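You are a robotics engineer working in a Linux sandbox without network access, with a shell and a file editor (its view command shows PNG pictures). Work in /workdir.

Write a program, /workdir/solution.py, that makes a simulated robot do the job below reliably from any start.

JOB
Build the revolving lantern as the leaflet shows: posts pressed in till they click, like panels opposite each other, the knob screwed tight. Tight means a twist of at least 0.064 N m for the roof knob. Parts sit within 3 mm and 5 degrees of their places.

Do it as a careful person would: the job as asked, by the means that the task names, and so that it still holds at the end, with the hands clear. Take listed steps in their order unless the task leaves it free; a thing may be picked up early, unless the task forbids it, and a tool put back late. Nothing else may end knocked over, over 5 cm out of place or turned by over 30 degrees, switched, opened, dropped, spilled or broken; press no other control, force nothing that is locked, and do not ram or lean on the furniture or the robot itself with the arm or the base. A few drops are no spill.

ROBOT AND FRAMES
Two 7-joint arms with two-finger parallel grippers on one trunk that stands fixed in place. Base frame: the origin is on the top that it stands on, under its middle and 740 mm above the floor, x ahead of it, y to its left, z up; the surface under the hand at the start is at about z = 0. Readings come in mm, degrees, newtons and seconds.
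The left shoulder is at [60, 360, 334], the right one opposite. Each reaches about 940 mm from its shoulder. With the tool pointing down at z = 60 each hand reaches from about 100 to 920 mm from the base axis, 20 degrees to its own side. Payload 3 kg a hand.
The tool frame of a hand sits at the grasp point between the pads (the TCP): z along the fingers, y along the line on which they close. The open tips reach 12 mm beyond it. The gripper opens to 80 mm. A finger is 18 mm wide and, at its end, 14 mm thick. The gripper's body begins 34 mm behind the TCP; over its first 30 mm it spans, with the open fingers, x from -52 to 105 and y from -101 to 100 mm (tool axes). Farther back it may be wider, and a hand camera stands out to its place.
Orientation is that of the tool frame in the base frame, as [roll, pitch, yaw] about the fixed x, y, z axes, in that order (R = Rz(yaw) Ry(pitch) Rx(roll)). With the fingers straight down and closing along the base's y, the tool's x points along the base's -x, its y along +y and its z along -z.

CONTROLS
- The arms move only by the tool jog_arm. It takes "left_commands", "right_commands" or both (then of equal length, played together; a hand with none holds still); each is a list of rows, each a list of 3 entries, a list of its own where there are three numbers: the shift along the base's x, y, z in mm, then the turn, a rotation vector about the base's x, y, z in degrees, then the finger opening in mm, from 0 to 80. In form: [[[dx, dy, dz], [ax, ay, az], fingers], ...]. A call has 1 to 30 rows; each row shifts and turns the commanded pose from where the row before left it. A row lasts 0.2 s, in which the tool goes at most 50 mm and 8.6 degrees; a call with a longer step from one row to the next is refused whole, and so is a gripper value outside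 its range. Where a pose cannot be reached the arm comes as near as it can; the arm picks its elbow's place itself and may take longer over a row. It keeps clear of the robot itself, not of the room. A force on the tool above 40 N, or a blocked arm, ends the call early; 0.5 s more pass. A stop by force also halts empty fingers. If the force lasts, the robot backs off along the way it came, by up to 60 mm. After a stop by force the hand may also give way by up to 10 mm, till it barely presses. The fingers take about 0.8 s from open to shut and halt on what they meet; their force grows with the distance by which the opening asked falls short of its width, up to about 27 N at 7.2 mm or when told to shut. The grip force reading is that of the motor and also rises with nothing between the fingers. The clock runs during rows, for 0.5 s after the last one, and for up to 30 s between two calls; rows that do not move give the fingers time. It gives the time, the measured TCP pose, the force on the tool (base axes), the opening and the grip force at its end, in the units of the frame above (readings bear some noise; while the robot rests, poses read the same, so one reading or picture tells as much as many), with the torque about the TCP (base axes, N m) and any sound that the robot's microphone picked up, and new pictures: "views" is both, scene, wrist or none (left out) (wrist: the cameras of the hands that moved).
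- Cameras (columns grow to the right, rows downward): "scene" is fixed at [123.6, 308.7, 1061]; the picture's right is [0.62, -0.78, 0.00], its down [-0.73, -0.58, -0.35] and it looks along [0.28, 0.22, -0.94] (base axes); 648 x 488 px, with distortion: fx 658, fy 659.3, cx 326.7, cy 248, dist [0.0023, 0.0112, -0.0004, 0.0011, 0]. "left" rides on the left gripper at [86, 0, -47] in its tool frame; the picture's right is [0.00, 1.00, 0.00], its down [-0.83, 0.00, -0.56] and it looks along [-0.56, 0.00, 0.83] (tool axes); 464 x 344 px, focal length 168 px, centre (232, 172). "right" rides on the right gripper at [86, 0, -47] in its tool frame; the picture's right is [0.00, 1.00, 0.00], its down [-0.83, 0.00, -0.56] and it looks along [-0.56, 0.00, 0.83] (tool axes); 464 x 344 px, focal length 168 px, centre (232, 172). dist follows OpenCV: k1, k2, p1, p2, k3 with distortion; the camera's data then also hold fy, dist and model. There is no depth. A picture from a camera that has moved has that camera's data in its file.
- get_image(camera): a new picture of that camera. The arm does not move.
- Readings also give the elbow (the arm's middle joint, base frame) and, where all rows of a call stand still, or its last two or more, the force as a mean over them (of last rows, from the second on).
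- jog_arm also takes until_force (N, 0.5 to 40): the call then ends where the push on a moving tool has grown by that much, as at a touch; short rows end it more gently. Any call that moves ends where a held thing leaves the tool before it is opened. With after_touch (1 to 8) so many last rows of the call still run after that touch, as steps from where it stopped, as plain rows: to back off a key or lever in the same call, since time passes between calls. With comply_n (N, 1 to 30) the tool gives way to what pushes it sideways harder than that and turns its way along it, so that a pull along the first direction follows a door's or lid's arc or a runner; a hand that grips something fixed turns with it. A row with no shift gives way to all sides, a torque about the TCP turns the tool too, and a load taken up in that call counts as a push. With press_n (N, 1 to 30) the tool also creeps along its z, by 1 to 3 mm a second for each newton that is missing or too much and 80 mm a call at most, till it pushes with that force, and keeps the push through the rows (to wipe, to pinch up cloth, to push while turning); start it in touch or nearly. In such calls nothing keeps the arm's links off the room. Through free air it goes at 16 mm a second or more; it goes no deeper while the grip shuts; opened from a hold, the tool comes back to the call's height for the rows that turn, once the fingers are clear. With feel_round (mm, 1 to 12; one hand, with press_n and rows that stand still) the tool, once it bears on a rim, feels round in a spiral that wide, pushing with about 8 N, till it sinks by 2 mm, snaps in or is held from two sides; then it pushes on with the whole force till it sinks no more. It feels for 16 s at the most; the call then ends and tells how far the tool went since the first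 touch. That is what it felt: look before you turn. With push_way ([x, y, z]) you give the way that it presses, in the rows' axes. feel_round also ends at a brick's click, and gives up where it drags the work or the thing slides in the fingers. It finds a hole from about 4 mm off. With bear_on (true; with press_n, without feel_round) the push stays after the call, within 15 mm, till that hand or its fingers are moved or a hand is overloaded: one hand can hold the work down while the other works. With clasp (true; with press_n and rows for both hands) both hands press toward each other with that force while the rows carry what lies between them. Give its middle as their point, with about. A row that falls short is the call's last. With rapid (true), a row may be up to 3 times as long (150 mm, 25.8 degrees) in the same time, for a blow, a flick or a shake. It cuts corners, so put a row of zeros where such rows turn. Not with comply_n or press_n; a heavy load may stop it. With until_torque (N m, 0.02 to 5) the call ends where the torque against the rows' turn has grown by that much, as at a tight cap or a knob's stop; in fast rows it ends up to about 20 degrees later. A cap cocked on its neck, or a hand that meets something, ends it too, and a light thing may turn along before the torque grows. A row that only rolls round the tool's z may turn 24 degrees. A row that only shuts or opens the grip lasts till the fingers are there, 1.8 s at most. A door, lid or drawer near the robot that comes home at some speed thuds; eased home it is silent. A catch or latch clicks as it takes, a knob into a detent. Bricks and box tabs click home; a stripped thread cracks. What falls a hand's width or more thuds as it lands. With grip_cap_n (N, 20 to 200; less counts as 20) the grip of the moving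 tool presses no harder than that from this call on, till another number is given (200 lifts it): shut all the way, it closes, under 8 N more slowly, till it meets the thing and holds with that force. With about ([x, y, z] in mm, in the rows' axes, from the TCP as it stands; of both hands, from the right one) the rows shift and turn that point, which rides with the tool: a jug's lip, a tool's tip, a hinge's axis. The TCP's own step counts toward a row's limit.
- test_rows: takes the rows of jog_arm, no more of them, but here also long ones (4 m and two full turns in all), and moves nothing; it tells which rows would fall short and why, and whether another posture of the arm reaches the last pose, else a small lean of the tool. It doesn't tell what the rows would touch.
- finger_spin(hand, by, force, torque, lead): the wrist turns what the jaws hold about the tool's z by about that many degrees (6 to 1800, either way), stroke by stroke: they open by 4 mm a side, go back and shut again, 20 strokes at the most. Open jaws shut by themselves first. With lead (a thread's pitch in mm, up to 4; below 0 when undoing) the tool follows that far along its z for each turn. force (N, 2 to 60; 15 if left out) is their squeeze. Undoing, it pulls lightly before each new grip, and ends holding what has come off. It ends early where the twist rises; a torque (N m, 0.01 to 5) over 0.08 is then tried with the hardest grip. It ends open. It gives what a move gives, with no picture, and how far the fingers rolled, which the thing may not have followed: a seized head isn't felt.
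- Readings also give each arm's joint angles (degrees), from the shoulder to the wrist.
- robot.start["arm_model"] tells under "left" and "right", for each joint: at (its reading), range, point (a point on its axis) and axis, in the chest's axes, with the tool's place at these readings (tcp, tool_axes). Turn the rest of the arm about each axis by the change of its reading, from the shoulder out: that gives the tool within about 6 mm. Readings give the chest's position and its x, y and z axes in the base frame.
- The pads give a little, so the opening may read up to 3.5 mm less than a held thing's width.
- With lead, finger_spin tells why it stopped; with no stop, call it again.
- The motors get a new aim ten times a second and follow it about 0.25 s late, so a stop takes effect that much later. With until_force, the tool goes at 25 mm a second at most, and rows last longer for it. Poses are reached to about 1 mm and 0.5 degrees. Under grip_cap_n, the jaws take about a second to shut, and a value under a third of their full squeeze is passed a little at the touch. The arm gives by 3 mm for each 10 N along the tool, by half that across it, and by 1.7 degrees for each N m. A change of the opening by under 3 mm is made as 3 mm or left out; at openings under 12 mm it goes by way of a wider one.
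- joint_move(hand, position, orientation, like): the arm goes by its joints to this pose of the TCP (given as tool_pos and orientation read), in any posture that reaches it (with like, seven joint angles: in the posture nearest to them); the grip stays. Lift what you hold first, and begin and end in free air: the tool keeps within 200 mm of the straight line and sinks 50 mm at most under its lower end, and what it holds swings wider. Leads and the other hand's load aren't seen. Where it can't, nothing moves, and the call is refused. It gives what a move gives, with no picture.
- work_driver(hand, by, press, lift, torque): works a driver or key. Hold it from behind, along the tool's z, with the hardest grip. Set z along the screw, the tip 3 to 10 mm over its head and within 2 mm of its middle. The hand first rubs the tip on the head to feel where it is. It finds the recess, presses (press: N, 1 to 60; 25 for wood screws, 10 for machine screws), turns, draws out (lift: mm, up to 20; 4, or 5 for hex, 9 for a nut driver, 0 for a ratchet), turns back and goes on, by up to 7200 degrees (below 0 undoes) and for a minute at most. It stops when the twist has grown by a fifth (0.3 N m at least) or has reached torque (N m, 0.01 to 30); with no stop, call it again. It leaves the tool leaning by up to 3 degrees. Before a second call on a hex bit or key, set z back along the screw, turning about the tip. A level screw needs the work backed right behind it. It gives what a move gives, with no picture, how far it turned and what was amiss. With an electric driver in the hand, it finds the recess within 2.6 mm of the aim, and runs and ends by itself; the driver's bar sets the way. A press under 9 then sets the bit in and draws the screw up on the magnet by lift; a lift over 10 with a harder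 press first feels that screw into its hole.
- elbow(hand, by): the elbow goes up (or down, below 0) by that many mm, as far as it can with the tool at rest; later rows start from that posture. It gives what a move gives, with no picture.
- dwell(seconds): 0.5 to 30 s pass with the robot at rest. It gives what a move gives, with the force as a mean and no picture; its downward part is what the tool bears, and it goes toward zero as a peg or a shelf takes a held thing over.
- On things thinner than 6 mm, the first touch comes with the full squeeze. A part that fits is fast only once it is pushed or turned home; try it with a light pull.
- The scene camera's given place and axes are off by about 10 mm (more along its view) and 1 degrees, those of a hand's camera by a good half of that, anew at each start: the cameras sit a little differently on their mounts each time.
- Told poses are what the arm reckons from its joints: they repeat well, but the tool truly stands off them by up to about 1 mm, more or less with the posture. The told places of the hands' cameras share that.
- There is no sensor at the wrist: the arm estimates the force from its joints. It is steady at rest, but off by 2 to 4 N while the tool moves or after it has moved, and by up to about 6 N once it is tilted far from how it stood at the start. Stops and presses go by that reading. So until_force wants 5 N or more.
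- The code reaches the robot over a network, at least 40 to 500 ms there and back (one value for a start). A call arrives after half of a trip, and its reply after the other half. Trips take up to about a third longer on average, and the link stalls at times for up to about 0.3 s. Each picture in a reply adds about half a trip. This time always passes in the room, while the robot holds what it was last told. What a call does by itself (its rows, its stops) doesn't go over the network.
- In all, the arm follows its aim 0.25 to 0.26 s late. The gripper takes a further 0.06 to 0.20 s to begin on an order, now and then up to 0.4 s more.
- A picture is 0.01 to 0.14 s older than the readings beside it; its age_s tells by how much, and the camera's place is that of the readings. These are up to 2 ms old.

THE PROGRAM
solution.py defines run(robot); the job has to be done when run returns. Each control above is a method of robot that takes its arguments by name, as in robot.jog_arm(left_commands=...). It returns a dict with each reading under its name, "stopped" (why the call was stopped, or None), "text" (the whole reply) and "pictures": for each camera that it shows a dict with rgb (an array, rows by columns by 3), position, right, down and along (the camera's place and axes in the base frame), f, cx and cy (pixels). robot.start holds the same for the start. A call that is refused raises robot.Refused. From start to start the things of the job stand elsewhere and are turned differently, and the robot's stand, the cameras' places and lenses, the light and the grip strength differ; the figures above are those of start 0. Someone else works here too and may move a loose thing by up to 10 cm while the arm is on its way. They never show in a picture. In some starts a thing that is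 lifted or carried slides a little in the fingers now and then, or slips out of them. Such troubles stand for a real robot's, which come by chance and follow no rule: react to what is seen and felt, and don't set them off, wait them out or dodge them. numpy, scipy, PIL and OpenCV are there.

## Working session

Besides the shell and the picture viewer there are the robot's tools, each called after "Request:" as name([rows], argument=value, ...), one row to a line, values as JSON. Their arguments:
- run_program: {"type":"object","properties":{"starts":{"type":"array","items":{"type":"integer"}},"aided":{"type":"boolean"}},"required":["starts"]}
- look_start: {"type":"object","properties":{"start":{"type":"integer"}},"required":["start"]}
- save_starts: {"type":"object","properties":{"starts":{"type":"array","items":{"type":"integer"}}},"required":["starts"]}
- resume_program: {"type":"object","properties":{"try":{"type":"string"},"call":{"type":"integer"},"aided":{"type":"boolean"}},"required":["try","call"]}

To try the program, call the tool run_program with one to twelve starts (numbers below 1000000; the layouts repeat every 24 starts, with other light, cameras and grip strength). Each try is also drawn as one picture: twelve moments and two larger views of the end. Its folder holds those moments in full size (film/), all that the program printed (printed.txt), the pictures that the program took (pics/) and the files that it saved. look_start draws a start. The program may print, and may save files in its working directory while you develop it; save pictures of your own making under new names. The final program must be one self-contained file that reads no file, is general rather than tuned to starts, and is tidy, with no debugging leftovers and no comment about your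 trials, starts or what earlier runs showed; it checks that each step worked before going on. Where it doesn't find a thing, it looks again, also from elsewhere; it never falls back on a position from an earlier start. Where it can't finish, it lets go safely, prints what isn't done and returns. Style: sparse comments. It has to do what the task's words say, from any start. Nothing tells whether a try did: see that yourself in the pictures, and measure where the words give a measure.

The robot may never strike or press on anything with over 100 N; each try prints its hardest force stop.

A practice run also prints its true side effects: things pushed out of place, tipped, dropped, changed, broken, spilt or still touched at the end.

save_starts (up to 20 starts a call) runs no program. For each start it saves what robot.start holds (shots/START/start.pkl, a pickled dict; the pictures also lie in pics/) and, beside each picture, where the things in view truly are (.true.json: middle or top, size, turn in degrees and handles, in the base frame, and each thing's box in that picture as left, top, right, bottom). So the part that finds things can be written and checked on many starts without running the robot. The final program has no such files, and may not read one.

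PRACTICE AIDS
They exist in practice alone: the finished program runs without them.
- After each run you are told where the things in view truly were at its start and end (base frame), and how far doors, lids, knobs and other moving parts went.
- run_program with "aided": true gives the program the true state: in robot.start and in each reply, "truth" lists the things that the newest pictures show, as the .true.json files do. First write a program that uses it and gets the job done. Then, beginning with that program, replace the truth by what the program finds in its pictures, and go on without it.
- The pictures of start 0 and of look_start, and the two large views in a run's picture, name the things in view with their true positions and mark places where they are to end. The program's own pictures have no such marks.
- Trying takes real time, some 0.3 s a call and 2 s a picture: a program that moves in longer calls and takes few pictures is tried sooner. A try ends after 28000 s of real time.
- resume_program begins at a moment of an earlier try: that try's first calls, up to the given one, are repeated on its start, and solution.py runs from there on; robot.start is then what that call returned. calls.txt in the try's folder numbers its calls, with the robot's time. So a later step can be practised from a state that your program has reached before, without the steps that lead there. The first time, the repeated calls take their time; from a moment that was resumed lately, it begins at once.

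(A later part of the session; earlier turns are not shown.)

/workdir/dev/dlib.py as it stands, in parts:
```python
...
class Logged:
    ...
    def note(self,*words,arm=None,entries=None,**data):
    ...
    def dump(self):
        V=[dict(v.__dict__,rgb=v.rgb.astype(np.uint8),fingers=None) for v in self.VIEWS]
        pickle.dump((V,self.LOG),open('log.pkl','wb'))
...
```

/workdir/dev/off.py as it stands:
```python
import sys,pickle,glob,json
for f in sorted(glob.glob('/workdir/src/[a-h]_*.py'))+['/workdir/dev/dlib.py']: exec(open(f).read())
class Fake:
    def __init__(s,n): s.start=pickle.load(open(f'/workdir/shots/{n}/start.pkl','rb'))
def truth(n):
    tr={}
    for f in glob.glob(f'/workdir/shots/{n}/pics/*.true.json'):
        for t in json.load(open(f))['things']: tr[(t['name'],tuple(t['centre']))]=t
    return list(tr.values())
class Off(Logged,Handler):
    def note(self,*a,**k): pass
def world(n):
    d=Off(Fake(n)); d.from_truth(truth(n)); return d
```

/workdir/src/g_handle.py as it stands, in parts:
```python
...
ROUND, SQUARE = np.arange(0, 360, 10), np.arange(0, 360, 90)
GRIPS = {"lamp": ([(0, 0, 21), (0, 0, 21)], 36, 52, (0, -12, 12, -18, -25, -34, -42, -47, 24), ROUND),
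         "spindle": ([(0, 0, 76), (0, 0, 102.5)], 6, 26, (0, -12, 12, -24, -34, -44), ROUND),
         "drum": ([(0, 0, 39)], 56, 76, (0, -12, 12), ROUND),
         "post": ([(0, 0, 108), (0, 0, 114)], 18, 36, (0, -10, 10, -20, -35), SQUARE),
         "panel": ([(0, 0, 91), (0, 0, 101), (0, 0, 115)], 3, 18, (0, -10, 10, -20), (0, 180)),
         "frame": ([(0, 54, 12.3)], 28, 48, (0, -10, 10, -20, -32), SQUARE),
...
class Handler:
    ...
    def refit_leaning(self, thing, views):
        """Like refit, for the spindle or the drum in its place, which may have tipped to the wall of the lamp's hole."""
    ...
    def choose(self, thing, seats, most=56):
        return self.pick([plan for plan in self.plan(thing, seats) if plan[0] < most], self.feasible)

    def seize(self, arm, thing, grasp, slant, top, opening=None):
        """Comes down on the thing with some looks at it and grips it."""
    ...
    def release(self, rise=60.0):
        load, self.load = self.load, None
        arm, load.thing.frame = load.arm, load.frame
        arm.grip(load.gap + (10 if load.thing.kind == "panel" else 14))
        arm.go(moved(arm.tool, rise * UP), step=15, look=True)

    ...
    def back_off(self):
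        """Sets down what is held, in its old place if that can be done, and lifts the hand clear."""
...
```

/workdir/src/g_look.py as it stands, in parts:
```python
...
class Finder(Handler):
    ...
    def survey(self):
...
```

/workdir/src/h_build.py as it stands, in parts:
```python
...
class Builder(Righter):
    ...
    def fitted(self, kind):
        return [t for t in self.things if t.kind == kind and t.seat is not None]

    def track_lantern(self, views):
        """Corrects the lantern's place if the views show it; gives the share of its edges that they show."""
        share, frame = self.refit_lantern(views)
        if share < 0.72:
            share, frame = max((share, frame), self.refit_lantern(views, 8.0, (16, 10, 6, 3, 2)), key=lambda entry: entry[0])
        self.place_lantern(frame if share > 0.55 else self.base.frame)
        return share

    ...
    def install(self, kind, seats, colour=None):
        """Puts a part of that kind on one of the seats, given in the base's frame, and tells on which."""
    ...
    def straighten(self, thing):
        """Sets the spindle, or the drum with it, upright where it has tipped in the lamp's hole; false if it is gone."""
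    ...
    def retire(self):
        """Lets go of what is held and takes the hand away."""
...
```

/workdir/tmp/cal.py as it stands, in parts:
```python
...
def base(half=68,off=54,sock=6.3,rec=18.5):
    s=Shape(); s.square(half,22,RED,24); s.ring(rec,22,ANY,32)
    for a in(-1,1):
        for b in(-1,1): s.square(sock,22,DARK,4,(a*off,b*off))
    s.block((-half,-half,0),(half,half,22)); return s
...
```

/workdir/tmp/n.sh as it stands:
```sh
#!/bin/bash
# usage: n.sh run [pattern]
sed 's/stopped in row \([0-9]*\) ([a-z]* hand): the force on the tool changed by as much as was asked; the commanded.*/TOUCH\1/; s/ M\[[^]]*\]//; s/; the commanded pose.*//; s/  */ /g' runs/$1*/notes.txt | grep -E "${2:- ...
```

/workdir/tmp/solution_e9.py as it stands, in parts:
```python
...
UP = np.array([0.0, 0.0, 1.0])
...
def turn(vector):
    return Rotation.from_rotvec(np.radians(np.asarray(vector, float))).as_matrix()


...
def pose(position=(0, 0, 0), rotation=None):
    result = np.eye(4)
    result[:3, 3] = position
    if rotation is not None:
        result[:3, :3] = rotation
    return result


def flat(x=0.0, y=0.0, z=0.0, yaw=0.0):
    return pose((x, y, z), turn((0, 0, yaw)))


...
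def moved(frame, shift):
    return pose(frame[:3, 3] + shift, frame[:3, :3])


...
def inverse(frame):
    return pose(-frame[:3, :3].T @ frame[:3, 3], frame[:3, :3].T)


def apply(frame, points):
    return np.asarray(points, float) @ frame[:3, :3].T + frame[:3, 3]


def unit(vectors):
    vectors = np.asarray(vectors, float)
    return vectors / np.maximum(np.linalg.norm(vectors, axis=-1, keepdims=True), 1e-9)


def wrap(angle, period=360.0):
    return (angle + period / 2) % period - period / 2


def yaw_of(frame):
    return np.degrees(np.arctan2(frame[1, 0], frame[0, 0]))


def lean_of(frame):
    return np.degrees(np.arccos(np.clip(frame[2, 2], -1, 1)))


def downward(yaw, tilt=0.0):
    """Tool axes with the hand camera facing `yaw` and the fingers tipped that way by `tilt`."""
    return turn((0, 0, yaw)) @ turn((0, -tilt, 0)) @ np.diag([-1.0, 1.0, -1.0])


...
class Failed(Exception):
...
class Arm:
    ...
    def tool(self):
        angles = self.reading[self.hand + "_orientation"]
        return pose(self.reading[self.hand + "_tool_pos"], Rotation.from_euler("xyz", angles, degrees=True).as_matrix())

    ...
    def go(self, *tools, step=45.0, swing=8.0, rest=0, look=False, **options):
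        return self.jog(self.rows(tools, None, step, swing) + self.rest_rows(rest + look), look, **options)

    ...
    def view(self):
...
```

```bash
cd /workdir; tmp/n.sh 046_start0 "leaning|shut r|down.* r t|picture drum|Setback|doubt|^==" 150 | tail -62 | head -48; grep -n "" runs/046_start0/calls.txt | awk -F'[ :]+' '{print}' | grep -E " (87[0-9]|88[0-9]|89[0-9])\.[0-9]" | cut -c1-150 | head -40
```

```text
 truth picture drum [419.0, 273.0, 87.0] -95.00 5 [56.0, 118.0]
== left 4.45 tilt 10 yaw 109 [0. 0.] 
== left 7.75 tilt 10 yaw 32 [0. 0.] 
 truth picture drum [420.0, 274.0, 87.0] -96.00 5 [55.0, 118.0]
== left 4.10 tilt 0 yaw 109 [0. 0.] 
== left 0.25 tilt 0 yaw 121 [0. 0.] 
 truth picture drum [420.0, 274.0, 87.0] -96.00 5 [55.0, 118.0]
== left 4.43 tilt 10 yaw 109 [0. 0.] 
== left 1.16 tilt 10 yaw 121 [0. 0.] 
 truth picture drum [420.0, 274.0, 87.0] -96.00 5 [55.0, 118.0]
== left 4.10 tilt 32 yaw -112 [0. 0.] 
== left 0.00 tilt 32 yaw -149 [0. 0.] 
 truth picture drum [420.0, 274.0, 87.0] -96.00 5 [55.0, 118.0]
#140 leaning drum [-0.13 0.62 0.59 0.73 3.34 -0. ] 0.84
 truth picture drum [420.0, 274.0, 87.0] -96.00 5 [55.0, 118.0]
== left 5.53 tilt 10 yaw 81 [0. 0.] 
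#141 leaning drum [ 0.06 -0.07 0.3 -0.1 3.85 -0. ] 0.92
#142 leaning drum [-0.12 0.13 0.5 0.04 3.95 -0. ] 0.87
#144 leaning drum [-0.43 -0.09 0.2 1.76 1.89 0. ] 0.91
 truth picture drum [419.0, 272.0, 87.0] -97.00 4 [55.0, 119.0]
== left 5.00 tilt 3 yaw 41 [0. 0.] 
#145 leaning drum [-0.4 0.24 0.51 2.26 2.45 -0. ] 0.94
#146 leaning drum [-0.55 0.22 0.86 2.07 2.47 0. ] 0.94
#148 leaning drum [-0.33 0.21 0.44 -0.95 2.73 -0. ] 0.92
 truth picture drum [419.0, 275.0, 87.0] -96.00 4 [56.0, 118.0]
== left 5.19 tilt 3 yaw 101 [0. 0.] 
#149 leaning drum [ 0.31 0.48 0.13 -1.44 2.5 -0. ] 0.92
#150 leaning drum [-0.01 0.69 0.18 -1.11 2.43 -0. ] 0.92
#152 leaning drum [-0.23 -0.14 0.13 1.7 2.37 0. ] 0.90
 truth picture drum [419.0, 272.0, 87.0] -96.00 4 [55.0, 119.0]
== left 4.86 tilt 3 yaw 51 [0. 0.] 
#153 leaning drum [-0.36 0.01 0.53 2.17 2.94 0. ] 0.92
#154 leaning drum [-0.63 0.09 0.99 2.11 3.07 -0. ] 0.92
#156 leaning drum [-0.44 0.36 0.43 -0.86 2.95 -0. ] 0.89
 truth picture drum [420.0, 275.0, 87.0] -96.00 4 [56.0, 118.0]
== left 4.92 tilt 3 yaw 101 [0. 0.] 
#157 leaning drum [ 0.06 0.25 0.19 -1.27 2.74 -0. ] 0.91
#158 leaning drum [-0.1 0.48 -0.02 -1.01 2.69 -0. ] 0.91
#160 leaning drum [-0.27 -0.12 0.2 1.84 1.88 -0. ] 0.93
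 truth picture drum [419.0, 272.0, 87.0] -97.00 4 [55.0, 119.0]
== left 4.87 tilt 3 yaw 51 [0. 0.] 
#161 leaning drum [-0.36 -0. 0.51 2.32 2.49 0. ] 0.91
#162 leaning drum [-0.58 0.05 0.52 2.24 2.64 0. ] 0.91
== left 0.06 tilt 0 yaw 86 [0. 0.] 
== left 0.05 tilt 0 yaw -150 [0. 0.] 
 truth picture drum [419.0, 272.0, 87.0] -97.00 4 [55.0, 119.0]
== left 0.89 tilt 22 yaw -176 [0. 0.] 
== stand 40.00 [407.15 528. 19.07] 26.00
449:449 870.1 s test_rows
450:450 875.2 s jog_arm
451:451 876.3 s jog_arm
452:452 876.5 s test_rows
453:453 877.9 s jog_arm
454:454 881.3 s jog_arm
455:455 884.9 s jog_arm
456:456 886.2 s jog_arm
457:457 888.3 s jog_arm
458:458 889.6 s jog_arm
459:459 891.3 s jog_arm
460:460 892.7 s test_rows
461:461 893.0 s test_rows
462:462 893.3 s test_rows
463:463 895.4 s jog_arm
464:464 896.5 s jog_arm
465:465 896.7 s test_rows
466:466 898.0 s jog_arm
```

```bash
cd /workdir; for r in runs/04[0-4]*/; do tmp/n.sh $(basename $r) "shut|leaning drum|picture drum" 130 2>/dev/null | grep -B3 -A2 -E "^shut.* (12[5-9]|13[0-3])\.[0-9]*\] F" | grep -E "^shut.* (12[5-9]|13[0-3])\.[0-9]*\] F" | sed "s|^|$(basename $r) |"; done | head -30
```

```text
040_start12 shut l t502 [425.5 207.2 131.6] F[-0.3 -1.2 1.1] gap 2.3/32 
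040_start4 shut l t487 [231. -83.6 130.3] F[-0.6 0.9 1.8] gap 2.2/40 
040_start4 shut r t544 [235.2 -7. 131.5] F[-0.9 0. -0.9] gap 2.6/28 
040_start40 shut r t544 [235.2 -7. 131.5] F[-0.9 0. -0.9] gap 2.6/28 
044_start16 shut l t556 [236. -2. 130.6] F[ 1.1 -0.5 1.2] gap 2.5/28 
044_start19 shut r t535 [395.7 176. 131.4] F[-4.9 1. 1.5] gap 2.4/27 
044_start6 shut l t748 [305.8 -68.3 131.4] F[ 0.7 -0.9 2. ] gap 2.5/41 
044_start8 shut l t606 [408. 139.8 131.7] F[-0.4 -0.4 -0.3] gap 2.4/35 
```

```bash
cd /workdir; grep -l "gap 0.8" runs/04[0-4]*/notes.txt | head; for r in runs/04[0-5]*/; do tmp/n.sh $(basename $r) "^shut" 130 2>/dev/null | grep -E "gap (0\.[0-9]|1\.[0-9]|2\.[0-7]|[34]\.[3-9])/" | sed "s|^|$(basename $r) |"; done | head -30
```

```text
040_start12 shut l t502 [425.5 207.2 131.6] F[-0.3 -1.2 1.1] gap 2.3/32 
040_start4 shut l t487 [231. -83.6 130.3] F[-0.6 0.9 1.8] gap 2.2/40 
040_start4 shut r t544 [235.2 -7. 131.5] F[-0.9 0. -0.9] gap 2.6/28 
040_start40 shut r t544 [235.2 -7. 131.5] F[-0.9 0. -0.9] gap 2.6/28 
044_start16 shut l t556 [236. -2. 130.6] F[ 1.1 -0.5 1.2] gap 2.5/28 
044_start19 shut r t535 [395.7 176. 131.4] F[-4.9 1. 1.5] gap 2.4/27 
044_start22 shut r t250 [163.9 233.4 109.1] F[ 0.9 -2. 1.7] gap 2.6/37 
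044_start6 shut l t748 [305.8 -68.3 131.4] F[ 0.7 -0.9 2. ] gap 2.5/41 
044_start8 shut l t606 [408. 139.8 131.7] F[-0.4 -0.4 -0.3] gap 2.4/35 
```

```bash
cd /workdir; for r in runs/04[4]*/; do n=$(basename $r); if grep -q "lamp.* 90 \|lamp.*tilt" $r/notes.txt; then :; fi; echo $n $(grep -c -E "Setback" $r/notes.txt) $(grep -E "^(DONE|doubts)" $r/notes.txt | cut -c1-100); done; tmp/n.sh 044_start6 "." 150 | grep -v -E "^(posture| no)" | grep -B12 -A12 "t748" | cut -c1-150; ls runs | tail -25 | tr '\n' ' '
```

```text
044_start14 4 DONE doubts ['a post was not heard to click', 'the drum may not stand upright', 'the drum may not stand u
044_start15 1 doubts []
044_start16 0 DONE doubts []
044_start17 1 DONE doubts []
044_start19 2 DONE doubts []
044_start22 8 doubts []
044_start23 8 doubts []
044_start6 2 DONE doubts []
044_start8 2 doubts ['the drum may not stand upright']
 truth grooved post [257.0, -132.0, 78.0] 95.00 0 [9.0, 146.0]
 truth grooved post [355.0, -15.0, 78.0] -175.00 0 [9.0, 146.0]
#79 lantern [ 0. -0.38 0.45 -0.04 0.02 0.04] 0.85
#80 refit post [ 0.04 -0.14 -0.02 -0.13 -0.01 0.78] 0.82
seat post 0.82 [ 0.03 -0.15 -0.02] [-0.13 0.01 0.78]
#81 leaning drum [-0.13 0.29 0.25 -3.29 -0.74 -0. ] 0.95
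 truth lantern base [306.0, -74.0, 11.0] -85.00 0 [0.0, 22.0]
 truth picture drum [305.0, -71.0, 87.0] -80.00 4 [56.0, 118.0]
== left 4.03 tilt 7 yaw 105 [0. 0.] 
#82 leaning drum [ 0.15 -0.03 0.47 -3.95 -0.98 0. ] 0.93
#83 leaning drum [ 0.18 -0.22 0.55 -4.19 -1.02 -0. ] 0.89
down [ 0.03 0.28 -0.43] l t747 [305.8 -68.3 131.6] F[ 0.9 -0.8 1.9] gap 22.0/0 
shut l t748 [305.8 -68.3 131.4] F[ 0.7 -0.9 2. ] gap 2.5/41 
#84 lantern [ 0.11 0.28 0.19 -0.04 -0.01 0.01] 0.85
#85 leaning drum [ 0.32 -0.44 0.48 -0.73 -0.32 -0. ] 0.90
 truth lantern base [306.0, -74.0, 11.0] -85.00 0 [0.0, 22.0]
 truth picture drum [306.0, -74.0, 87.0] -80.00 0 [58.0, 116.0]
== left 4.10 tilt 0 yaw 94 [0. 0.] 
#86 refit panel [-3.52 -0.09 -0.04 -0.51 2.33 -0.02] 0.84
#87 refit panel [-0.01 -0.09 -0.06 0.08 -0. -0.03] 0.88
down [ 0.48 0.79 -0.22] l t777 [465.4 373.8 106. ] F[ 2.9 -0.8 3.4] gap 16.6/0 
shut l t779 [465.3 373.8 106. ] F[ 2.7 -0.8 3.6] gap 3.1/41 
holder 0.93 0.47
== left 0.25 tilt 0 yaw 5 [0. 0.] 
#88 held panel 0.94 2.28 2.28
040_start8 040_start9 041_start6 042_start6 043_start6 044_start14 044_start15 044_start16 044_start17 044_start19 044_start22 044_start23 044_start6 044_start8 045_start8 046_start0 046_start10 046_start11 046_start14 046_start15 046_start22 046_start23 046_start5 046_start7 046_start8 
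```

```bash
cd /workdir; tmp/n.sh 044_start8 "." 150 | grep -v -E "^(posture| no)" | grep -B9 -A16 "t606" | cut -c1-150; grep -n -E " 60[4-9]\.[0-9] s| 61[0-3]\.[0-9] s" runs/044_start8/calls.txt; tmp/n.sh 045_start8 "." 150 | head -30
```

```text
#82 refit post [-0.12 0.08 0.01 0.03 0.08 0.21] 0.81
seat post 0.81 [-0.09 -0.11 0.01] [-0.07 0.04 0.21]
#83 leaning drum [ 0.17 -0.12 0.78 -0.46 4.14 -0. ] 0.88
 truth lantern base [399.0, 143.0, 11.0] 96.00 0 [0.0, 22.0]
 truth picture drum [404.0, 141.0, 87.0] 169.00 5 [56.0, 118.0]
== left 4.03 tilt 14 yaw 176 [0. 0.] 
#84 leaning drum [ 0.56 0.26 0.71 0.49 4.21 -0. ] 0.91
#85 leaning drum [ 0.87 0.23 1.08 0.64 3.87 -0. ] 0.89
down [ 0.11 -0.54 -0.17] l t604 [408. 139.8 131.7] F[-0.2 -0.6 -0.5] gap 22.0/0 
shut l t606 [408. 139.8 131.7] F[-0.4 -0.4 -0.3] gap 2.4/35 
#86 lantern [ 0.4 -0.04 0.01 0.02 0. -0.02] 0.76
#87 leaning drum [-0.02 0.06 0.09 -0.8 3.21 -0. ] 0.09
 truth lantern base [399.0, 143.0, 11.0] 96.00 0 [0.0, 22.0]
 truth picture drum [298.0, 133.0, 27.0] 105.00 90 [-9.0, 63.0]
#88 lantern [-0.17 -0.18 0.07 0.01 -0.03 0.03] 0.74
#89 leaning drum [-0.03 -0.02 -0.13 -0.21 -2.68 -0. ] 0.14
 truth lantern base [399.0, 143.0, 11.0] 96.00 0 [0.0, 22.0]
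 truth picture drum [298.0, 133.0, 27.0] 105.00 90 [-9.0, 63.0]
#90 lantern [ 0.1 -0.01 0.26 0. -0.03 0.01] 0.75
#91 leaning drum [-0.01 0.06 -0.04 -3.33 0.38 -0. ] 0.17
 truth lantern base [399.0, 143.0, 11.0] 96.00 0 [0.0, 22.0]
 truth picture drum [298.0, 133.0, 27.0] 105.00 90 [-9.0, 63.0]
#92 lantern [-0.13 0.06 0.25 0.02 -0.01 -0.04] 0.74
#93 leaning drum [-0.01 0. -0.06 -0.45 -2.52 -0. ] 0.14
 truth lantern base [399.0, 143.0, 11.0] 96.00 0 [0.0, 22.0]
 truth picture drum [298.0, 133.0, 27.0] 105.00 90 [-9.0, 63.0]
331:331 604.3 s jog_arm
332:332 605.8 s jog_arm
333:333 607.6 s jog_arm
334:334 609.5 s jog_arm
335:335 611.2 s jog_arm
336:336 611.9 s test_rows
337:337 612.1 s test_rows
338:338 613.5 s jog_armsed: can't read runs/045_start8*/notes.txt: No such file or directory
```

```bash
cd /workdir; cat > dev/e15.py <<'E'
MODE={'ask':0,'turn':True}
_shut=shut_to
def shut_to(thing,held): return MODE['ask'] if thing.grip=='tip' else _shut(thing,held)
class Dev(Logged,Builder):
    def plan(self,thing,seats):
        if thing.grip!='tip': return super().plan(thing,seats)
        thing.grip='tip2'; GRIPS['tip2']=GRIPS['tip']
        try: return super().plan(thing,seats)
        finally: thing.grip='tip'
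    def tilt(self,arm):
        return [t['tilt'] for t in arm.reading.get('truth',[]) if t['name']=='picture drum']
    def trial(self,name,z,ask,rng):
        drum,=self.fitted('drum'); upright=self.base.frame@drum.seat; arm=self.active
        GRIPS['tip']=([(0,0,71)],4,22,(0,),ROUND)
        share,frame=self.refit_leaning(drum,[arm.view()])
        if share<0.5: raise Failed('gone')
        if lean_of(frame)<2:
            arm.opening=22.; here=arm.tool
            t=pose(apply(upright,(0,0,71.5)),downward(yaw_of(here)+180+rng.uniform(-40,40)))
            if abs(wrap(yaw_of(t)-yaw_of(here)))>90: t=pose(t[:3,3],t[:3,:3]@turn((0,0,180)))
            s=rng.choice([-1,1])
            arm.go(moved(t,40*UP),t,step=15); arm.go(moved(t,s*15*t[:3,1]),step=3,rest=1); arm.go(moved(t,s*6*t[:3,1]),moved(t,s*6*t[:3,1]+60*UP),step=15,look=True)
            share,frame=self.refit_leaning(drum,[arm.view()])
        before=self.tilt(arm)
        GRIPS['tip']=([(0,0,z)],4,22,(0,),ROUND); MODE['ask']=ask
        drum.frame=frame
        arm,grasp,slant,top,_=self.choose(drum,[upright])
        load=self.seize(arm,drum,grasp,slant,top); g0=arm.gap; z0=arm.tool[2,3]; y=arm.tool[:3,1]@unit(drum.frame[:3,2]*(1,1,0))
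        arm.go(upright@inverse(load.held),step=2,swing=1,rest=2); g1=arm.gap; F=arm.force
        self.release(); share,frame=self.refit_leaning(drum,[arm.view()])
        self.note('TRIAL',name,before,'->',self.tilt(arm),'seen %.1f'%lean_of(frame),'gap %.1f %.1f z %.1f along %.2f'%(g0,g1,z0,y),F)
        self.track_lantern([arm.view()])
def run(robot):
    d=Dev(robot); rng=np.random.default_rng(1)
    try:
        d.survey()
        d.install("lamp", [flat(z=14)])
        axis = flat(*d.fitted("lamp")[0].seat[:2, 3])
        d.install("spindle", [axis @ flat(z=20)])
        d.straighten(*d.fitted("spindle"))
        d.install("drum", [axis @ flat(z=58)])
        for k in range(7):
            for name,z,ask in (('light',70.8,3.0),('hub',68.2,9.0),('light',70.8,3.0)):
                try: d.trial(name,z,ask,rng)
                except Setback as e: d.note('TRIAL',name,'setback',e); d.back_off()
    except Exception: d.note('EXC',traceback.format_exc()[-900:])
    d.retire(); d.dump()
E
./mk e15
```

```text
(no output)
```

Request:
run_program(starts=[0,8,6], aided=true)

```text
start 0: the program ran to its end; ended at 87 s after 36 calls; force stops 1, the hardest at 47 N; side effects: none; picture: runs/047_start0/film.png
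truly, at the start (base frame, mm): lantern base middle [344.0, 285.0, 11.0], turned -150.0 degrees; red lantern panel middle [450.0, 713.0, 59.0], turned -71.0 degrees; yellow lantern panel middle [526.0, 739.0, 59.0], turned -71.0 degrees; red lantern panel middle [488.0, 726.0, 59.0], turned -71.0 degrees; yellow lantern panel middle [564.0, 752.0, 59.0], turned -71.0 degrees; round lamp middle [315.0, 811.0, 12.0], turned -50.0 degrees; brass spindle middle [162.0, 666.0, 56.0], turned -85.0 degrees; picture drum middle [491.0, 307.0, 29.0], turned 103.0 degrees; top frame middle [219.0, 514.0, 6.0], turned 68.0 degrees; lantern roof middle [443.0, 513.0, 36.0], turned -94.0 degrees; grooved post middle [342.0, 680.0, 75.0], turned -85.0 degrees; grooved post middle [297.0, 677.0, 75.0], turned -85.0 degrees; grooved post middle [252.0, 673.0, 75.0], turned -85.0 degrees; grooved post middle [207.0, 669.0, 75.0], turned -85.0 degrees; roof knob middle [259.0, 748.0, 13.0], turned 168.0 degrees; feed guide middle [421.0, 55.0, 46.0], turned -90.0 degrees
truly, at the end (base frame, mm): lantern base middle [344.0, 285.0, 11.0], turned -150.0 degrees; red lantern panel middle [450.0, 713.0, 59.0], turned -71.0 degrees; yellow lantern panel middle [526.0, 739.0, 59.0], turned -71.0 degrees; red lantern panel middle [490.0, 727.0, 59.0], turned -71.0 degrees; yellow lantern panel middle [565.0, 753.0, 59.0], turned -71.0 degrees; round lamp middle [315.0, 811.0, 12.0], turned -50.0 degrees; brass spindle middle [162.0, 666.0, 56.0], turned -85.0 degrees; picture drum middle [491.0, 307.0, 29.0], turned 103.0 degrees; top frame middle [219.0, 514.0, 6.0], turned 68.0 degrees; lantern roof middle [443.0, 513.0, 36.0], turned -94.0 degrees; grooved post middle [342.0,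 680.0, 75.0], turned -85.0 degrees; grooved post middle [297.0, 677.0, 75.0], turned -85.0 degrees; grooved post middle [252.0, 673.0, 75.0], turned -85.0 degrees; grooved post middle [207.0, 669.0, 75.0], turned -85.0 degrees; roof knob middle [259.0, 748.0, 13.0], turned 168.0 degrees

start 8: the program ran to its end; ended at 845 s after 481 calls; force stops 0; side effects: none; picture: runs/047_start8/film.png
truly, at the start (base frame, mm): lantern base middle [292.0, 107.0, 11.0], turned 95.0 degrees; red lantern panel middle [246.0, 593.0, 59.0], turned -93.0 degrees; yellow lantern panel middle [326.0, 588.0, 59.0], turned -93.0 degrees; red lantern panel middle [286.0, 590.0, 59.0], turned -93.0 degrees; yellow lantern panel middle [366.0, 586.0, 59.0], turned -93.0 degrees; round lamp middle [199.0, 473.0, 12.0], turned 167.0 degrees; brass spindle middle [304.0, 482.0, 56.0], turned -94.0 degrees; picture drum middle [454.0, 146.0, 29.0], turned 160.0 degrees; top frame middle [245.0, 339.0, 6.0], turned 5.0 degrees; lantern roof middle [447.0, 341.0, 36.0], turned -89.0 degrees; grooved post middle [483.0, 468.0, 75.0], turned -94.0 degrees; grooved post middle [439.0, 471.0, 75.0], turned -94.0 degrees; grooved post middle [394.0, 475.0, 75.0], turned -94.0 degrees; grooved post middle [349.0, 478.0, 75.0], turned -94.0 degrees; lantern leaflet middle [635.0, 261.0, 133.0], turned -88.0 degrees; feed guide middle [421.0, -145.0, 46.0], turned -90.0 degrees
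truly, at the end (base frame, mm): lantern base middle [292.0, 107.0, 11.0], turned 95.0 degrees; red lantern panel middle [246.0, 593.0, 59.0], turned -93.0 degrees; yellow lantern panel middle [326.0, 588.0, 59.0], turned -93.0 degrees; red lantern panel middle [286.0, 590.0, 59.0], turned -93.0 degrees; yellow lantern panel middle [366.0, 586.0, 59.0], turned -93.0 degrees; round lamp middle [291.0, 106.0, 26.0], turned 39.0 degrees; brass spindle middle [291.0, 106.0, 72.0], turned 53.0 degrees; picture drum middle [292.0, 106.0, 87.0], turned 178.0 degrees; top frame middle [245.0, 339.0, 6.0], turned 5.0 degrees; lantern roof middle [447.0, 341.0, 36.0], turned -89.0 degrees; grooved post middle [483.0, 468.0, 75.0], turned -94.0 degrees; grooved post middle [438.0, 471.0, 75.0], turned -94.0 degrees; grooved post middle [394.0, 475.0, 75.0], turned -94.0 degrees; grooved post middle [349.0, 478.0, 75.0], turned -94.0 degrees

start 6: the program ran to its end; ended at 1033 s after 494 calls; force stops 0; side effects: none; picture: runs/047_start6/film.png
truly, at the start (base frame, mm): lantern base middle [306.0, -74.0, 11.0], turned -85.0 degrees; red lantern panel middle [462.0, 373.0, 59.0], turned -86.0 degrees; yellow lantern panel middle [542.0, 378.0, 59.0], turned -86.0 degrees; red lantern panel middle [502.0, 376.0, 59.0], turned -86.0 degrees; yellow lantern panel middle [582.0, 381.0, 59.0], turned -86.0 degrees; round lamp middle [257.0, 339.0, 12.0], turned -40.0 degrees; brass spindle middle [248.0, 265.0, 56.0], turned -97.0 degrees; picture drum middle [472.0, -116.0, 29.0], turned 94.0 degrees; top frame middle [189.0, 113.0, 6.0], turned -110.0 degrees; lantern roof middle [426.0, 95.0, 36.0], turned -90.0 degrees; grooved post middle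 [427.0, 244.0, 75.0], turned -97.0 degrees; grooved post middle [382.0, 249.0, 75.0], turned -97.0 degrees; grooved post middle [338.0, 254.0, 75.0], turned -97.0 degrees; grooved post middle [293.0, 259.0, 75.0], turned -97.0 degrees; roof knob middle [281.0, 429.0, 13.0], turned -29.0 degrees; lantern leaflet middle [643.0, 93.0, 133.0], turned -93.0 degrees
truly, at the end (base frame, mm): lantern base middle [306.0, -74.0, 11.0], turned -85.0 degrees; red lantern panel middle [462.0, 373.0, 59.0], turned -86.0 degrees; yellow lantern panel middle [542.0, 378.0, 59.0], turned -86.0 degrees; red lantern panel middle [502.0, 376.0, 59.0], turned -86.0 degrees; yellow lantern panel middle [582.0, 381.0, 59.0], turned -86.0 degrees; round lamp middle [307.0, -74.0, 26.0], turned 124.0 degrees; brass spindle middle [307.0, -74.0, 72.0], turned -134.0 degrees; picture drum middle [307.0, -75.0, 87.0], turned 146.0 degrees; top frame middle [189.0, 113.0, 6.0], turned -110.0 degrees; lantern roof middle [426.0, 95.0, 36.0], turned -90.0 degrees; grooved post middle [427.0, 244.0, 75.0], turned -97.0 degrees; grooved post middle [382.0, 249.0, 75.0], turned -97.0 degrees; grooved post middle [338.0, 254.0, 75.0], turned -97.0 degrees; grooved post middle [293.0, 259.0, 75.0], turned -97.0 degrees; roof knob middle [281.0, 429.0, 13.0], turned -29.0 degrees
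```

```bash
cd /workdir; tmp/n.sh 047_start0 . 220 | tail -32; for s in 8 6; do tmp/n.sh 047_start$s "TRIAL|EXC|Setback|Error|Failed" 130; done
```

```text
posture left 11.06 [-130. 7. -21. 104. 2. 100. -2.] [-150. 7. 0. 104. 0. 100. 0.]
posture left 28.07 [-24. -6. 60. 123. 4. 88. -4.] [ 38. -3. 0. 123. 0. 88. -0.]
posture left 19.88 [-44. -8. 29. 127. 3. 87. -3.] [-15. -7. 0. 127. -0. 87. 0.]
stock base [[0.6, 0.37, 0.0], [0.66, 0.25, 0.0]]
stock frame [[0.84, 0.48, 0.0]]
stock roof [[0.83, 0.49, 0.0], [0.67, 0.25, 0.0]]
stock rack [[0.65, 0.58, 0.0], [0.65, 0.5, 0.0]]
stock stand [[0.47, 0.29, 0.0], [0.47, 0.27, 0.0]]
stock drum [[0.66, 0.38, 0.0], [0.5, 0.19, 0.0]]
stock lamp [[0.59, 0.84, 0.0], [0.7, 0.23, 0.0]]
stock knob [[0.82, 0.81, 92.0], [0.82, 0.79, 92.0]]
posture left 5.23 [-71. -6. 9. 127. 1. 88. -0.] [-62. -6. 0. 127. -0. 88. 0.]
HARD jog_arm t73 left [527. 754. 125.] ['stopped in row 2 (left hand): the force on the tool passed its limit at 47 N (the readings are from after the stop)
short l t73 [526.9 754.5 125.2] F[-1.3 -0.8 6.1] gap 80.1/0 stopped in row 2 (left hand): the force on the tool passed its limit at 47 N (the readings are from after the stop)
EXC )
 ~~~~~~~~^^
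 File "solution.py", line 1699, in survey
 close = [view for arm in sorted(self.arms, key=lambda arm: arm is not self.active) for view in self.calibrate(arm)]
 ~~~~~~~~~~~~~~^^^^^
 File "solution.py", line 1624, in calibrate
 views = self.look_at(arm, apply(base.frame, (0, 0, BASE_TOP)), (-80, 30, 140), (165, 200, 240), -6)
 File "solution.py", line 1613, in look_at
 self.travel(arm, tools[k], height, look=True)
 ~~~~~~~~~~~^^^^^^^^^^^^^^^^^^^^^^^^^^^^^^^^^^
 File "solution.py", line 1253, in travel
 self.settle(arm, goal, look)
 ~~~~~~~~~~~^^^^^^^^^^^^^^^^^
 File "solution.py", line 1284, in settle
 raise Blocked("the %s hand could not get to %s" % (arm.hand, goal[:3, 3].round()))
<run_path>.Blocked: the left hand could not get to [522. 752. 111.]
posture left 19.97 [-54. 17. 15. 112. -6. 52. 64.] [-40. 16. 0. 112. -0. 52. 61.]
posture left 22.71 [-114. 8. -38. 104. 3. 100. -3.] [-150. 7. 0. 104. -0. 100. 0.]
TRIAL light [3] -> [0] seen 0.9 gap 3.6 3.2 z 130.8 along 0.31 [-1.4 1.4 4.6]
TRIAL hub [4] -> [4] seen 3.2 gap 10.0 10.0 z 127.8 along 0.83 [-1.8 1.1 4.9]
TRIAL light [4] -> [0] seen 1.3 gap 2.8 2.8 z 130.3 along -0.72 [0.9 0.6 4.1]
TRIAL light [4] -> [0] seen 1.1 gap 2.8 2.8 z 130.4 along -0.60 [1.1 0.3 4.9]
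TRIAL hub [4] -> [0] seen 0.5 gap 9.6 9.6 z 128.0 along -0.89 [-0.2 -1. 4.8]
TRIAL light [3] -> [0] seen 0.9 gap 4.0 2.8 z 130.7 along -0.53 [ 1. -0.5 2.3]
TRIAL light [4] -> [0] seen 0.3 gap 3.2 3.2 z 130.4 along -0.11 [ 0.3 -0.9 5.6]
TRIAL hub [3] -> [4] seen 4.1 gap 10.0 10.0 z 127.6 along 0.81 [-1.7 -0.1 4.5]
TRIAL light [4] -> [3] seen 4.0 gap 2.4 2.4 z 129.6 along 0.34 [-0.9 0.4 2.1]
TRIAL light [3] -> [3] seen 0.5 gap 3.2 2.4 z 129.4 along -0.05 [-2.2 0.5 -1.3]
TRIAL hub [5] -> [0] seen 0.8 gap 8.4 8.4 z 127.6 along 0.91 [-1.5 -0.4 5.1]
TRIAL light [2] -> [0] seen 1.4 gap 2.4 2.4 z 129.9 along -0.03 [ 1. -0.8 1.9]
TRIAL light [3] -> [0] seen 0.4 gap 3.2 3.2 z 130.0 along 0.43 [-1.1 0.3 1.5]
TRIAL hub [4] -> [4] seen 3.9 gap 8.8 8.8 z 128.1 along 0.82 [-0.2 -1.4 3.5]
TRIAL light [4] -> [0] seen 0.3 gap 3.6 2.4 z 130.3 along -0.06 [ 0.2 -1.8 3.9]
TRIAL light [3] -> [0] seen 1.4 gap 4.0 2.8 z 130.3 along -0.67 [ 0.9 -0.2 4.2]
TRIAL hub [4] -> [0] seen 0.2 gap 9.6 9.6 z 127.8 along 0.66 [0.1 0. 4.7]
TRIAL light [3] -> [0] seen 0.4 gap 3.2 3.2 z 130.6 along -0.90 [ 0.1 -0.5 2.9]
TRIAL light [4] -> [4] seen 4.2 gap 4.0 2.8 z 129.1 along 0.08 [ 0. -1.1 0.6]
TRIAL hub [4] -> [2] seen 2.3 gap 9.6 9.6 z 127.7 along -0.71 [-0.1 -1.5 4.8]
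TRIAL light [2] -> [0] seen 0.2 gap 4.0 3.2 z 130.7 along 0.61 [-1. 1.1 2.7]
TRIAL light [4] -> [0] seen 0.7 gap 3.2 3.2 z 130.0 along -0.58 [ 0.3 -0.3 1.1]
TRIAL hub [4] -> [4] seen 3.8 gap 9.2 9.2 z 128.2 along 0.69 [ 1.6 -1.7 9.5]
TRIAL light [4] -> [0] seen 0.8 gap 3.2 3.2 z 129.8 along 0.45 [ 1.2 -0.4 2.8]
TRIAL light [4] -> [0] seen 0.9 gap 3.8 2.5 z 130.4 along 0.37 [-0.3 -1. 4.8]
TRIAL hub [3] -> [4] seen 4.2 gap 9.4 9.4 z 128.3 along -0.61 [ 2.5 -0.4 7.4]
TRIAL light [4] -> [0] seen 0.4 gap 3.4 2.5 z 129.6 along 0.26 [ 2.4 -0.8 1.2]
TRIAL light [4] -> [0] seen 0.6 gap 3.4 3.2 z 130.2 along 0.86 [ 2.2 -1.6 3.7]
TRIAL hub [4] -> [4] seen 4.6 gap 8.3 8.3 z 128.4 along -0.81 [ 1.7 -0.9 6.2]
TRIAL light [4] -> [0] seen 0.6 gap 3.4 3.1 z 129.4 along -0.51 [ 1.5 -1.1 4. ]
TRIAL light [5] -> [1] seen 0.3 gap 3.1 3.1 z 130.2 along -0.06 [ 1. -3.5 4.4]
TRIAL hub [4] -> [4] seen 3.6 gap 8.1 8.1 z 128.5 along 0.73 [ 1.6 -1.3 9.3]
TRIAL light [4] -> [0] seen 0.7 gap 3.2 3.2 z 129.6 along -0.02 [ 2. -3.2 4. ]
TRIAL light [4] -> [0] seen 0.6 gap 3.4 2.2 z 129.9 along 0.21 [ 0.1 -2.3 2.5]
TRIAL hub [4] -> [0] seen 0.9 gap 8.3 8.3 z 128.4 along 0.53 [ 1.3 -3.2 9.2]
TRIAL light [4] -> [0] seen 0.5 gap 3.8 2.5 z 130.2 along 0.60 [ 2.5 -2.8 5.2]
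TRIAL light [4] -> [0] seen 0.8 gap 3.4 4.7 z 130.2 along -0.08 [ 1. -0.9 2.1]
TRIAL hub [4] -> [0] seen 0.7 gap 9.4 9.4 z 128.5 along 0.93 [ 0.1 -2.6 6.8]
TRIAL light [3] -> [3] seen 2.9 gap 4.0 2.5 z 129.4 along -0.22 [ 2.3 -4.2 4.5]
TRIAL light [3] -> [3] seen 2.7 gap 3.8 2.5 z 129.5 along 0.11 [ 2.8 -1.3 3.7]
TRIAL hub [3] -> [0] seen 0.9 gap 9.4 9.4 z 128.6 along 0.04 [ 0.3 -1.7 8.8]
TRIAL light [4] -> [0] seen 0.6 gap 3.4 3.4 z 129.9 along 0.07 [ 1. -0.4 3. ]
```

View /workdir/runs/047_start0/film.png

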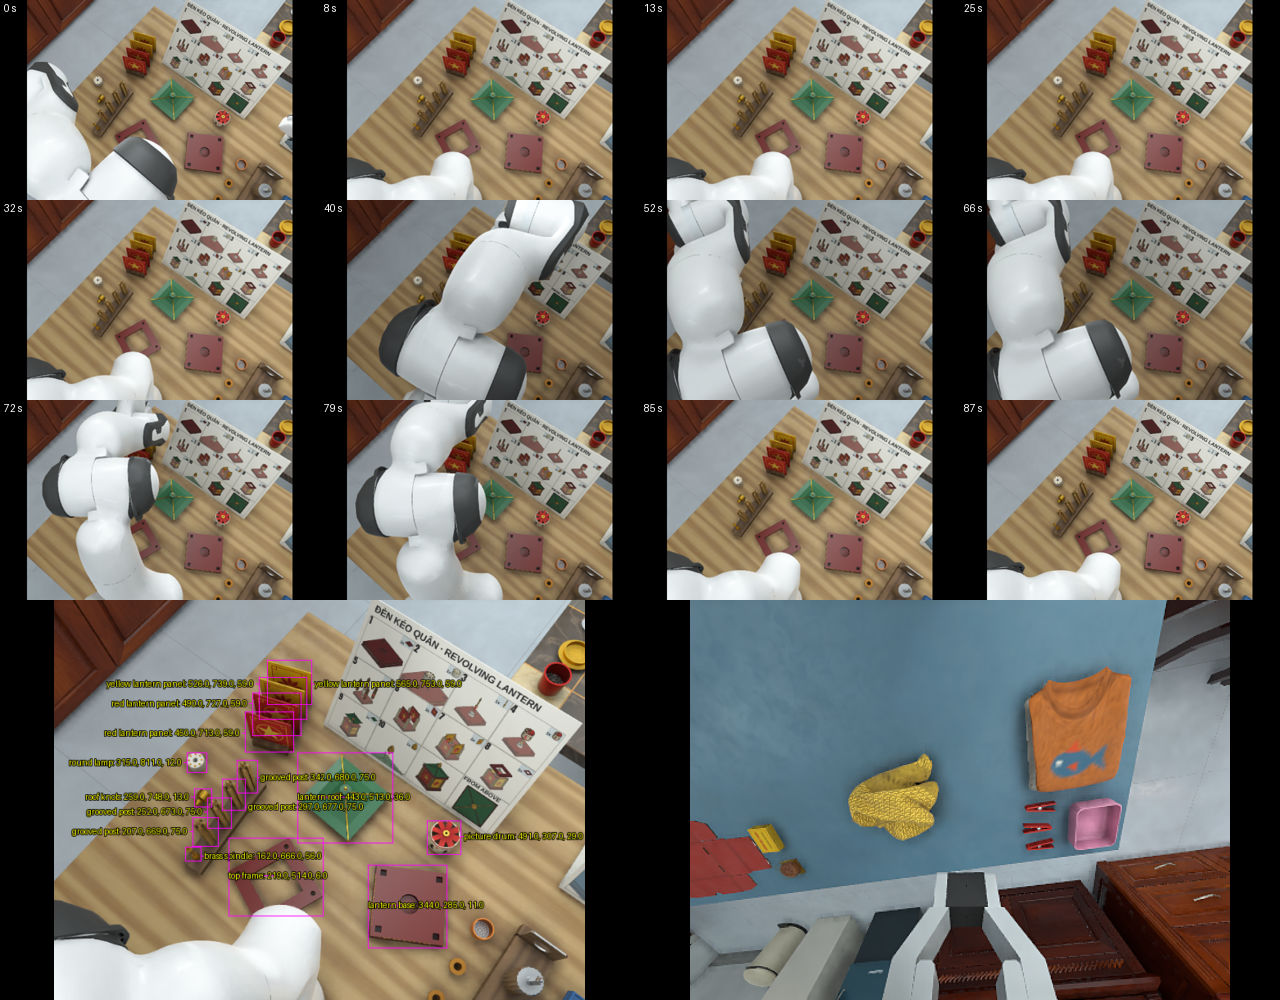

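```bash
cd /workdir; cat tmp/t5.py; ls runs/047_start0/pics | head -20; grep -n -A22 "^def refine_group" src/*.py | cut -d- -f3- ; grep -h "^stock base" runs/04[46]*/notes.txt | awk 'NR%3==1' | cut -c1-90
```

```text
import sys; sys.path.insert(0,'/workdir/dev')
exec(open('/workdir/dev/off.py').read())
import data
D=data.surveys()
def recal(run):
    """recalibrate a logged survey offline"""
    V,L=pickle.load(open(f'/workdir/runs/{run}/log.pkl','rb')); W=data.views_of(V,globals())
    notes=open(f'/workdir/runs/{run}/notes.txt').read().split('\n'); lens={}
    for hand in HANDS:
        idx=[int(l.split()[0][1:]) for l in notes if l.startswith('#') and 'lens '+hand in l][-1]; E=L[idx]
        base=flat(*E[0][3][:2,3],0,yaw_of(E[0][3])); l0=inverse(W[E[0][0]].told)@E[0][1]
        lay=lambda x:[(W[e[0]],W[e[0]].told@nudge(x[:6]),SHAPES['base'],swayed(base,np.array([x[6],x[7],0,0,0,x[8]])),[(SHAPES[a],b) for a,b in e[4] if a]) for e in E]
        x,share,_=fit(lay,(8,8,8,1,1,1,8,8,4),(10,6,4,2,2),np.r_[l0[:3,3],turn_of(l0),0,0,0]); lens[hand]=x[:6]
    s=[int(l.split()[0][1:]) for l in notes if l.startswith('#') and 'survey' in l][0]
    views=[W[e[0]] for e in L[s]]
    for v in views: v.camera=v.told@nudge(lens[v.hand])
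    return views
class B(Logged,Builder):
    def note(self,*a,**k):
        if 'OFF' in str(a[0]): print('   ',*a)
def dry(d):
    def inst(kind,seats,colour=None):
        things=d.loose(kind,colour); thing=things[0]
        if thing.fallen:
            P=d.turnings(thing,16); out.append('turn %.0f'%min([p[0] for p in P],default=99)); thing.frame=flat(400,100)
        P=d.plan(thing,[d.base.frame@s for s in seats]); best=min(P,key=lambda p:p[0]) if P else None
        out.append('%s %s'%(kind[:3],'%.0f%s'%(best[0],best[1].hand[0]) if best else 'NONE'))
        i=int(np.argmin([np.linalg.norm((d.base.frame@s-best[5][0])[:2,3]) for s in seats])) if best and best[5] else 0
        thing.seat=seats[i]; thing.frame=d.base.frame@seats[i]; return i
    out=[]; d.install=inst; d.straighten=lambda t:None; d.build(); return ' '.join(out)
if __name__=='__main__':
  for run in sys.argv[1:]:
    n=int(run.split('start')[1]); d=B(Fake(n%24)); d.robot.start['truth']=pickle.load(open(f'/workdir/runs/{run}/truth.pkl','rb'))
    print(run,d.take_stock(recal(run))); d.compare(); print(dry(d))
000_left.json
000_left.png
000_right.json
000_right.png
000_scene.json
000_scene.png
009_right.json
009_right.png
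013_right.json
013_right.png
026_left.json
026_left.png
030_left.json
030_left.png
034_left.json
034_left.png
039_left.json
039_left.png
041_left.json
041_left.png
src/c_parts.py:193:def refine_group(parts, frame, views, others, spread, pivot=(0, 0, 0), reaches=(5, 3, 2, 2)):
    """Fits parts (shape, seat) that move as one; gives the share of edges met and their frame."""
    hiders = [others + [(shape, frame @ seat) for shape, seat in parts[:k] + parts[k + 1:]] for k in range(len(parts))]

    def layout(x):
        where = swayed(frame, x, pivot)
        return [(view, view.camera, shape, where @ seat, hider) for view in views for (shape, seat), hider in zip(parts, hiders)]

    x, share, _ = fit(layout, spread, reaches)
    return share, swayed(frame, x, pivot)


def panel_ends(view, held):
    """For a held panel, which is seen edge on: its lower near and upper far corner, and how well the picture
    supports each row as the place of either."""
    corners = np.array([(49, 0, 0), (49, 0, 108), (-49, 0, 108)]) * (np.sign(held[0, 0]), 1, 1)
    foot, knee, tail = view.project(apply(view.tool @ held, corners))
    steps, supports = np.arange(-32, 24, 0.5), []
    for end in (foot, tail):
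        way = unit(end - knee)
        line = end + steps[:, None] * way + np.array([-4.5, -0.7, 0, 0.7, 4.5])[:, None, None] * way[::-1] * (1, -1)
        colours = np.log(view.sample(line) + 12)
        change = colours - np.median(colours[2, :12], axis=0)
stock base [[0.93, 0.36, 0.0]]
stock base [[0.85, 0.31, 0.0]]
stock base [[0.88, 0.31, 0.0]]
stock base [[0.9, 0.58, 0.0]]
stock base [[0.91, 0.47, 0.0]]
stock base [[0.9, 0.45, 0.0]]
stock base [[0.92, 0.27, 0.0]]
stock base [[0.87, 0.27, 0.0]]
stock base [[0.9, 0.46, 0.0]]
stock base [[0.77, 0.24, 0.0], [0.67, 0.23, 0.0]]
stock base [[0.89, 0.48, 0.0], [0.68, 0.16, 0.0]]
stock base [[0.87, 0.17, 0.0], [0.66, 0.19, 0.0]]
stock base [[0.92, 0.38, 0.0]]
stock base [[0.85, 0.25, 0.0], [0.63, 0.19, 0.0]]
stock base [[0.92, 0.94, 0.0]]
stock base [[0.9, 0.94, 0.0], [0.72, 0.36, 0.0]]
stock base [[0.92, 0.95, 0.0]]
stock base [[0.93, 0.9, 0.0]]
stock base [[0.93, 0.97, 0.0]]
stock base [[0.93, 0.94, 0.0]]
```

```bash
cd /workdir; grep -n -A32 "^def fit" src/b_vision.py | cut -d- -f2-; grep -h " align" runs/04[46]*/notes.txt | awk 'NR%2==0' | cut -c1-100
```

```text
171:def fit(layout, spread, reaches=(6, 4, 2, 2), start=None):
    """Fits the parameters of `layout` to the pictures; gives them and the shares met of all edges and of the level ones."""
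    spread = np.asarray(spread, float)
    x = np.zeros(len(spread)) if start is None else np.array(start, float)
    for reach in reaches:
        sights = [Sight(*entry) for entry in layout(x)]
        if sum(len(s.points) for s in sights) < 8:
            return x, 0.0, 0.0
        used = [i for i, s in enumerate(sights) if len(s.points)]
        for i in used:
            sights[i].measure(reach)

        def shifts(values):
            entries = layout(values)
            return np.concatenate([
                ((sights[i].view.project(apply(entries[i][3], sights[i].points), entries[i][1])
                  - sights[i].pixels) * sights[i].normal).sum(1) for i in used])

        slopes = np.column_stack([shifts(x + step) / 0.01 for step in np.eye(len(x)) * 0.01])
        offsets = np.vstack([sights[i].offsets for i in used])
        weights = np.vstack([sights[i].weights for i in used])
        change = np.zeros(len(x))
        for width in np.geomspace(reach * 0.6, reach * 0.25, 5):
            miss = offsets - (slopes @ change)[:, None]
            votes = weights * np.exp(-0.5 * (miss / width) ** 2)
            pick = votes.argmax(1)[:, None]
            weight = np.take_along_axis(votes, pick, 1)[:, 0] / 0.6 ** 2
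            normal = slopes.T @ (slopes * weight[:, None]) + np.diag(spread ** -2.0)
            target = np.take_along_axis(offsets, pick, 1)[:, 0]
            change = np.linalg.solve(normal, slopes.T @ (weight * target) - x / spread ** 2)
        x = x + change
    met = ((np.abs(miss) < 0.9) & (weights > 0.15)).any(1)
    level = np.concatenate([np.abs(sights[i].normal[:, 1]) > 0.6 for i in used])
#4 align [ 4.24 -2.01  1.82 -0.43 -0.35  0.17  6.24  1.06  3.93  0.33  0.41  0.31  0.    0.   -0.   
#4 align [-0.55 -2.74  8.48 -0.44  0.06 -0.22 -3.28  4.66  9.88 -0.16 -0.08 -0.11 -0.   -0.   -0.01 
#4 align [ 1.61  5.56 -0.32  0.24 -0.41 -0.27  1.29  6.63  2.05 -0.11 -0.21 -0.08  0.    0.    0.   
#4 align [ 6.97 -3.44 -0.61  0.27 -0.18 -0.27  1.74 -0.61  1.87 -0.15  0.25  0.23 -0.    0.    0.   
#4 align [-0.37 -3.19  4.75  0.16  0.29 -0.09 -1.04 -1.27 -1.55 -0.09 -0.22  0.81  0.   -0.   -0.   
#4 align [ -3.35   0.8   -6.2    0.1   -0.07   0.07   0.97   0.58 -12.72   0.09  -0.57   0.13  -0.  
#4 align [ 0.17 -2.    0.03 -0.1   0.17  0.23 -0.15  5.04  4.41 -0.26  0.13  0.13 -0.   -0.   -0.   
#4 align [  1.28   0.67 -12.07   0.33   0.     0.26  -8.47  -2.     3.45  -0.43   0.21   0.51   0.29
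#4 align [-0.88  1.24 -1.41 -0.2   0.06 -0.47 -4.84 -3.64  1.96  0.16 -0.12  0.16 -0.   -0.01 -0.   
#4 align [ 0.41 -4.98  4.4   1.04 -0.19  0.39 -2.37 -1.86  1.58 -0.15 -0.16  0.2  -0.    0.    0.   
#4 align [-2.16  1.38  4.51  0.24  0.4   0.45  2.12 -2.82 11.25 -0.26  0.04  0.14  0.   -0.01  0.01 
#4 align [ -6.67   1.75 -10.78   0.44   0.01  -0.34   3.9    0.2    0.78   0.19  -0.1    0.12   0.  
#4 align [ 4.42 -1.7   1.79 -0.43 -0.38  0.17  6.16  1.02  3.94  0.3   0.41  0.27  0.   -0.    0.   
#4 align [-0.48 -2.87  8.4  -0.48  0.03 -0.18 -2.94  4.57  9.91 -0.16 -0.13 -0.07 -0.   -0.   -0.01 
#3 align [ -3.48   0.61  -6.29   0.1   -0.06   0.07   0.91   0.52 -12.75   0.09  -0.54   0.13   0.19
#3 align [ 0.24 -1.99  0.15 -0.12  0.15  0.25 -0.12  5.24  4.41 -0.24  0.1   0.15  0.19 -0.14 -0.25 
#3 align [ 0.65  5.28  5.83 -0.1  -0.84  0.    0.08 -3.35 -4.06  0.22 -0.49  0.39  0.01  0.2  -0.55 
#3 align [ 0.42 -2.62  8.71 -0.52  0.31 -0.41  2.16 -4.89  0.26  0.42  0.06 -0.22  0.45  0.8  -0.88 
#3 align [-0.59  1.04 -1.57 -0.23 -0.01 -0.45 -4.87 -3.27  1.68  0.23 -0.11  0.18 -0.34  0.64 -0.43 
```

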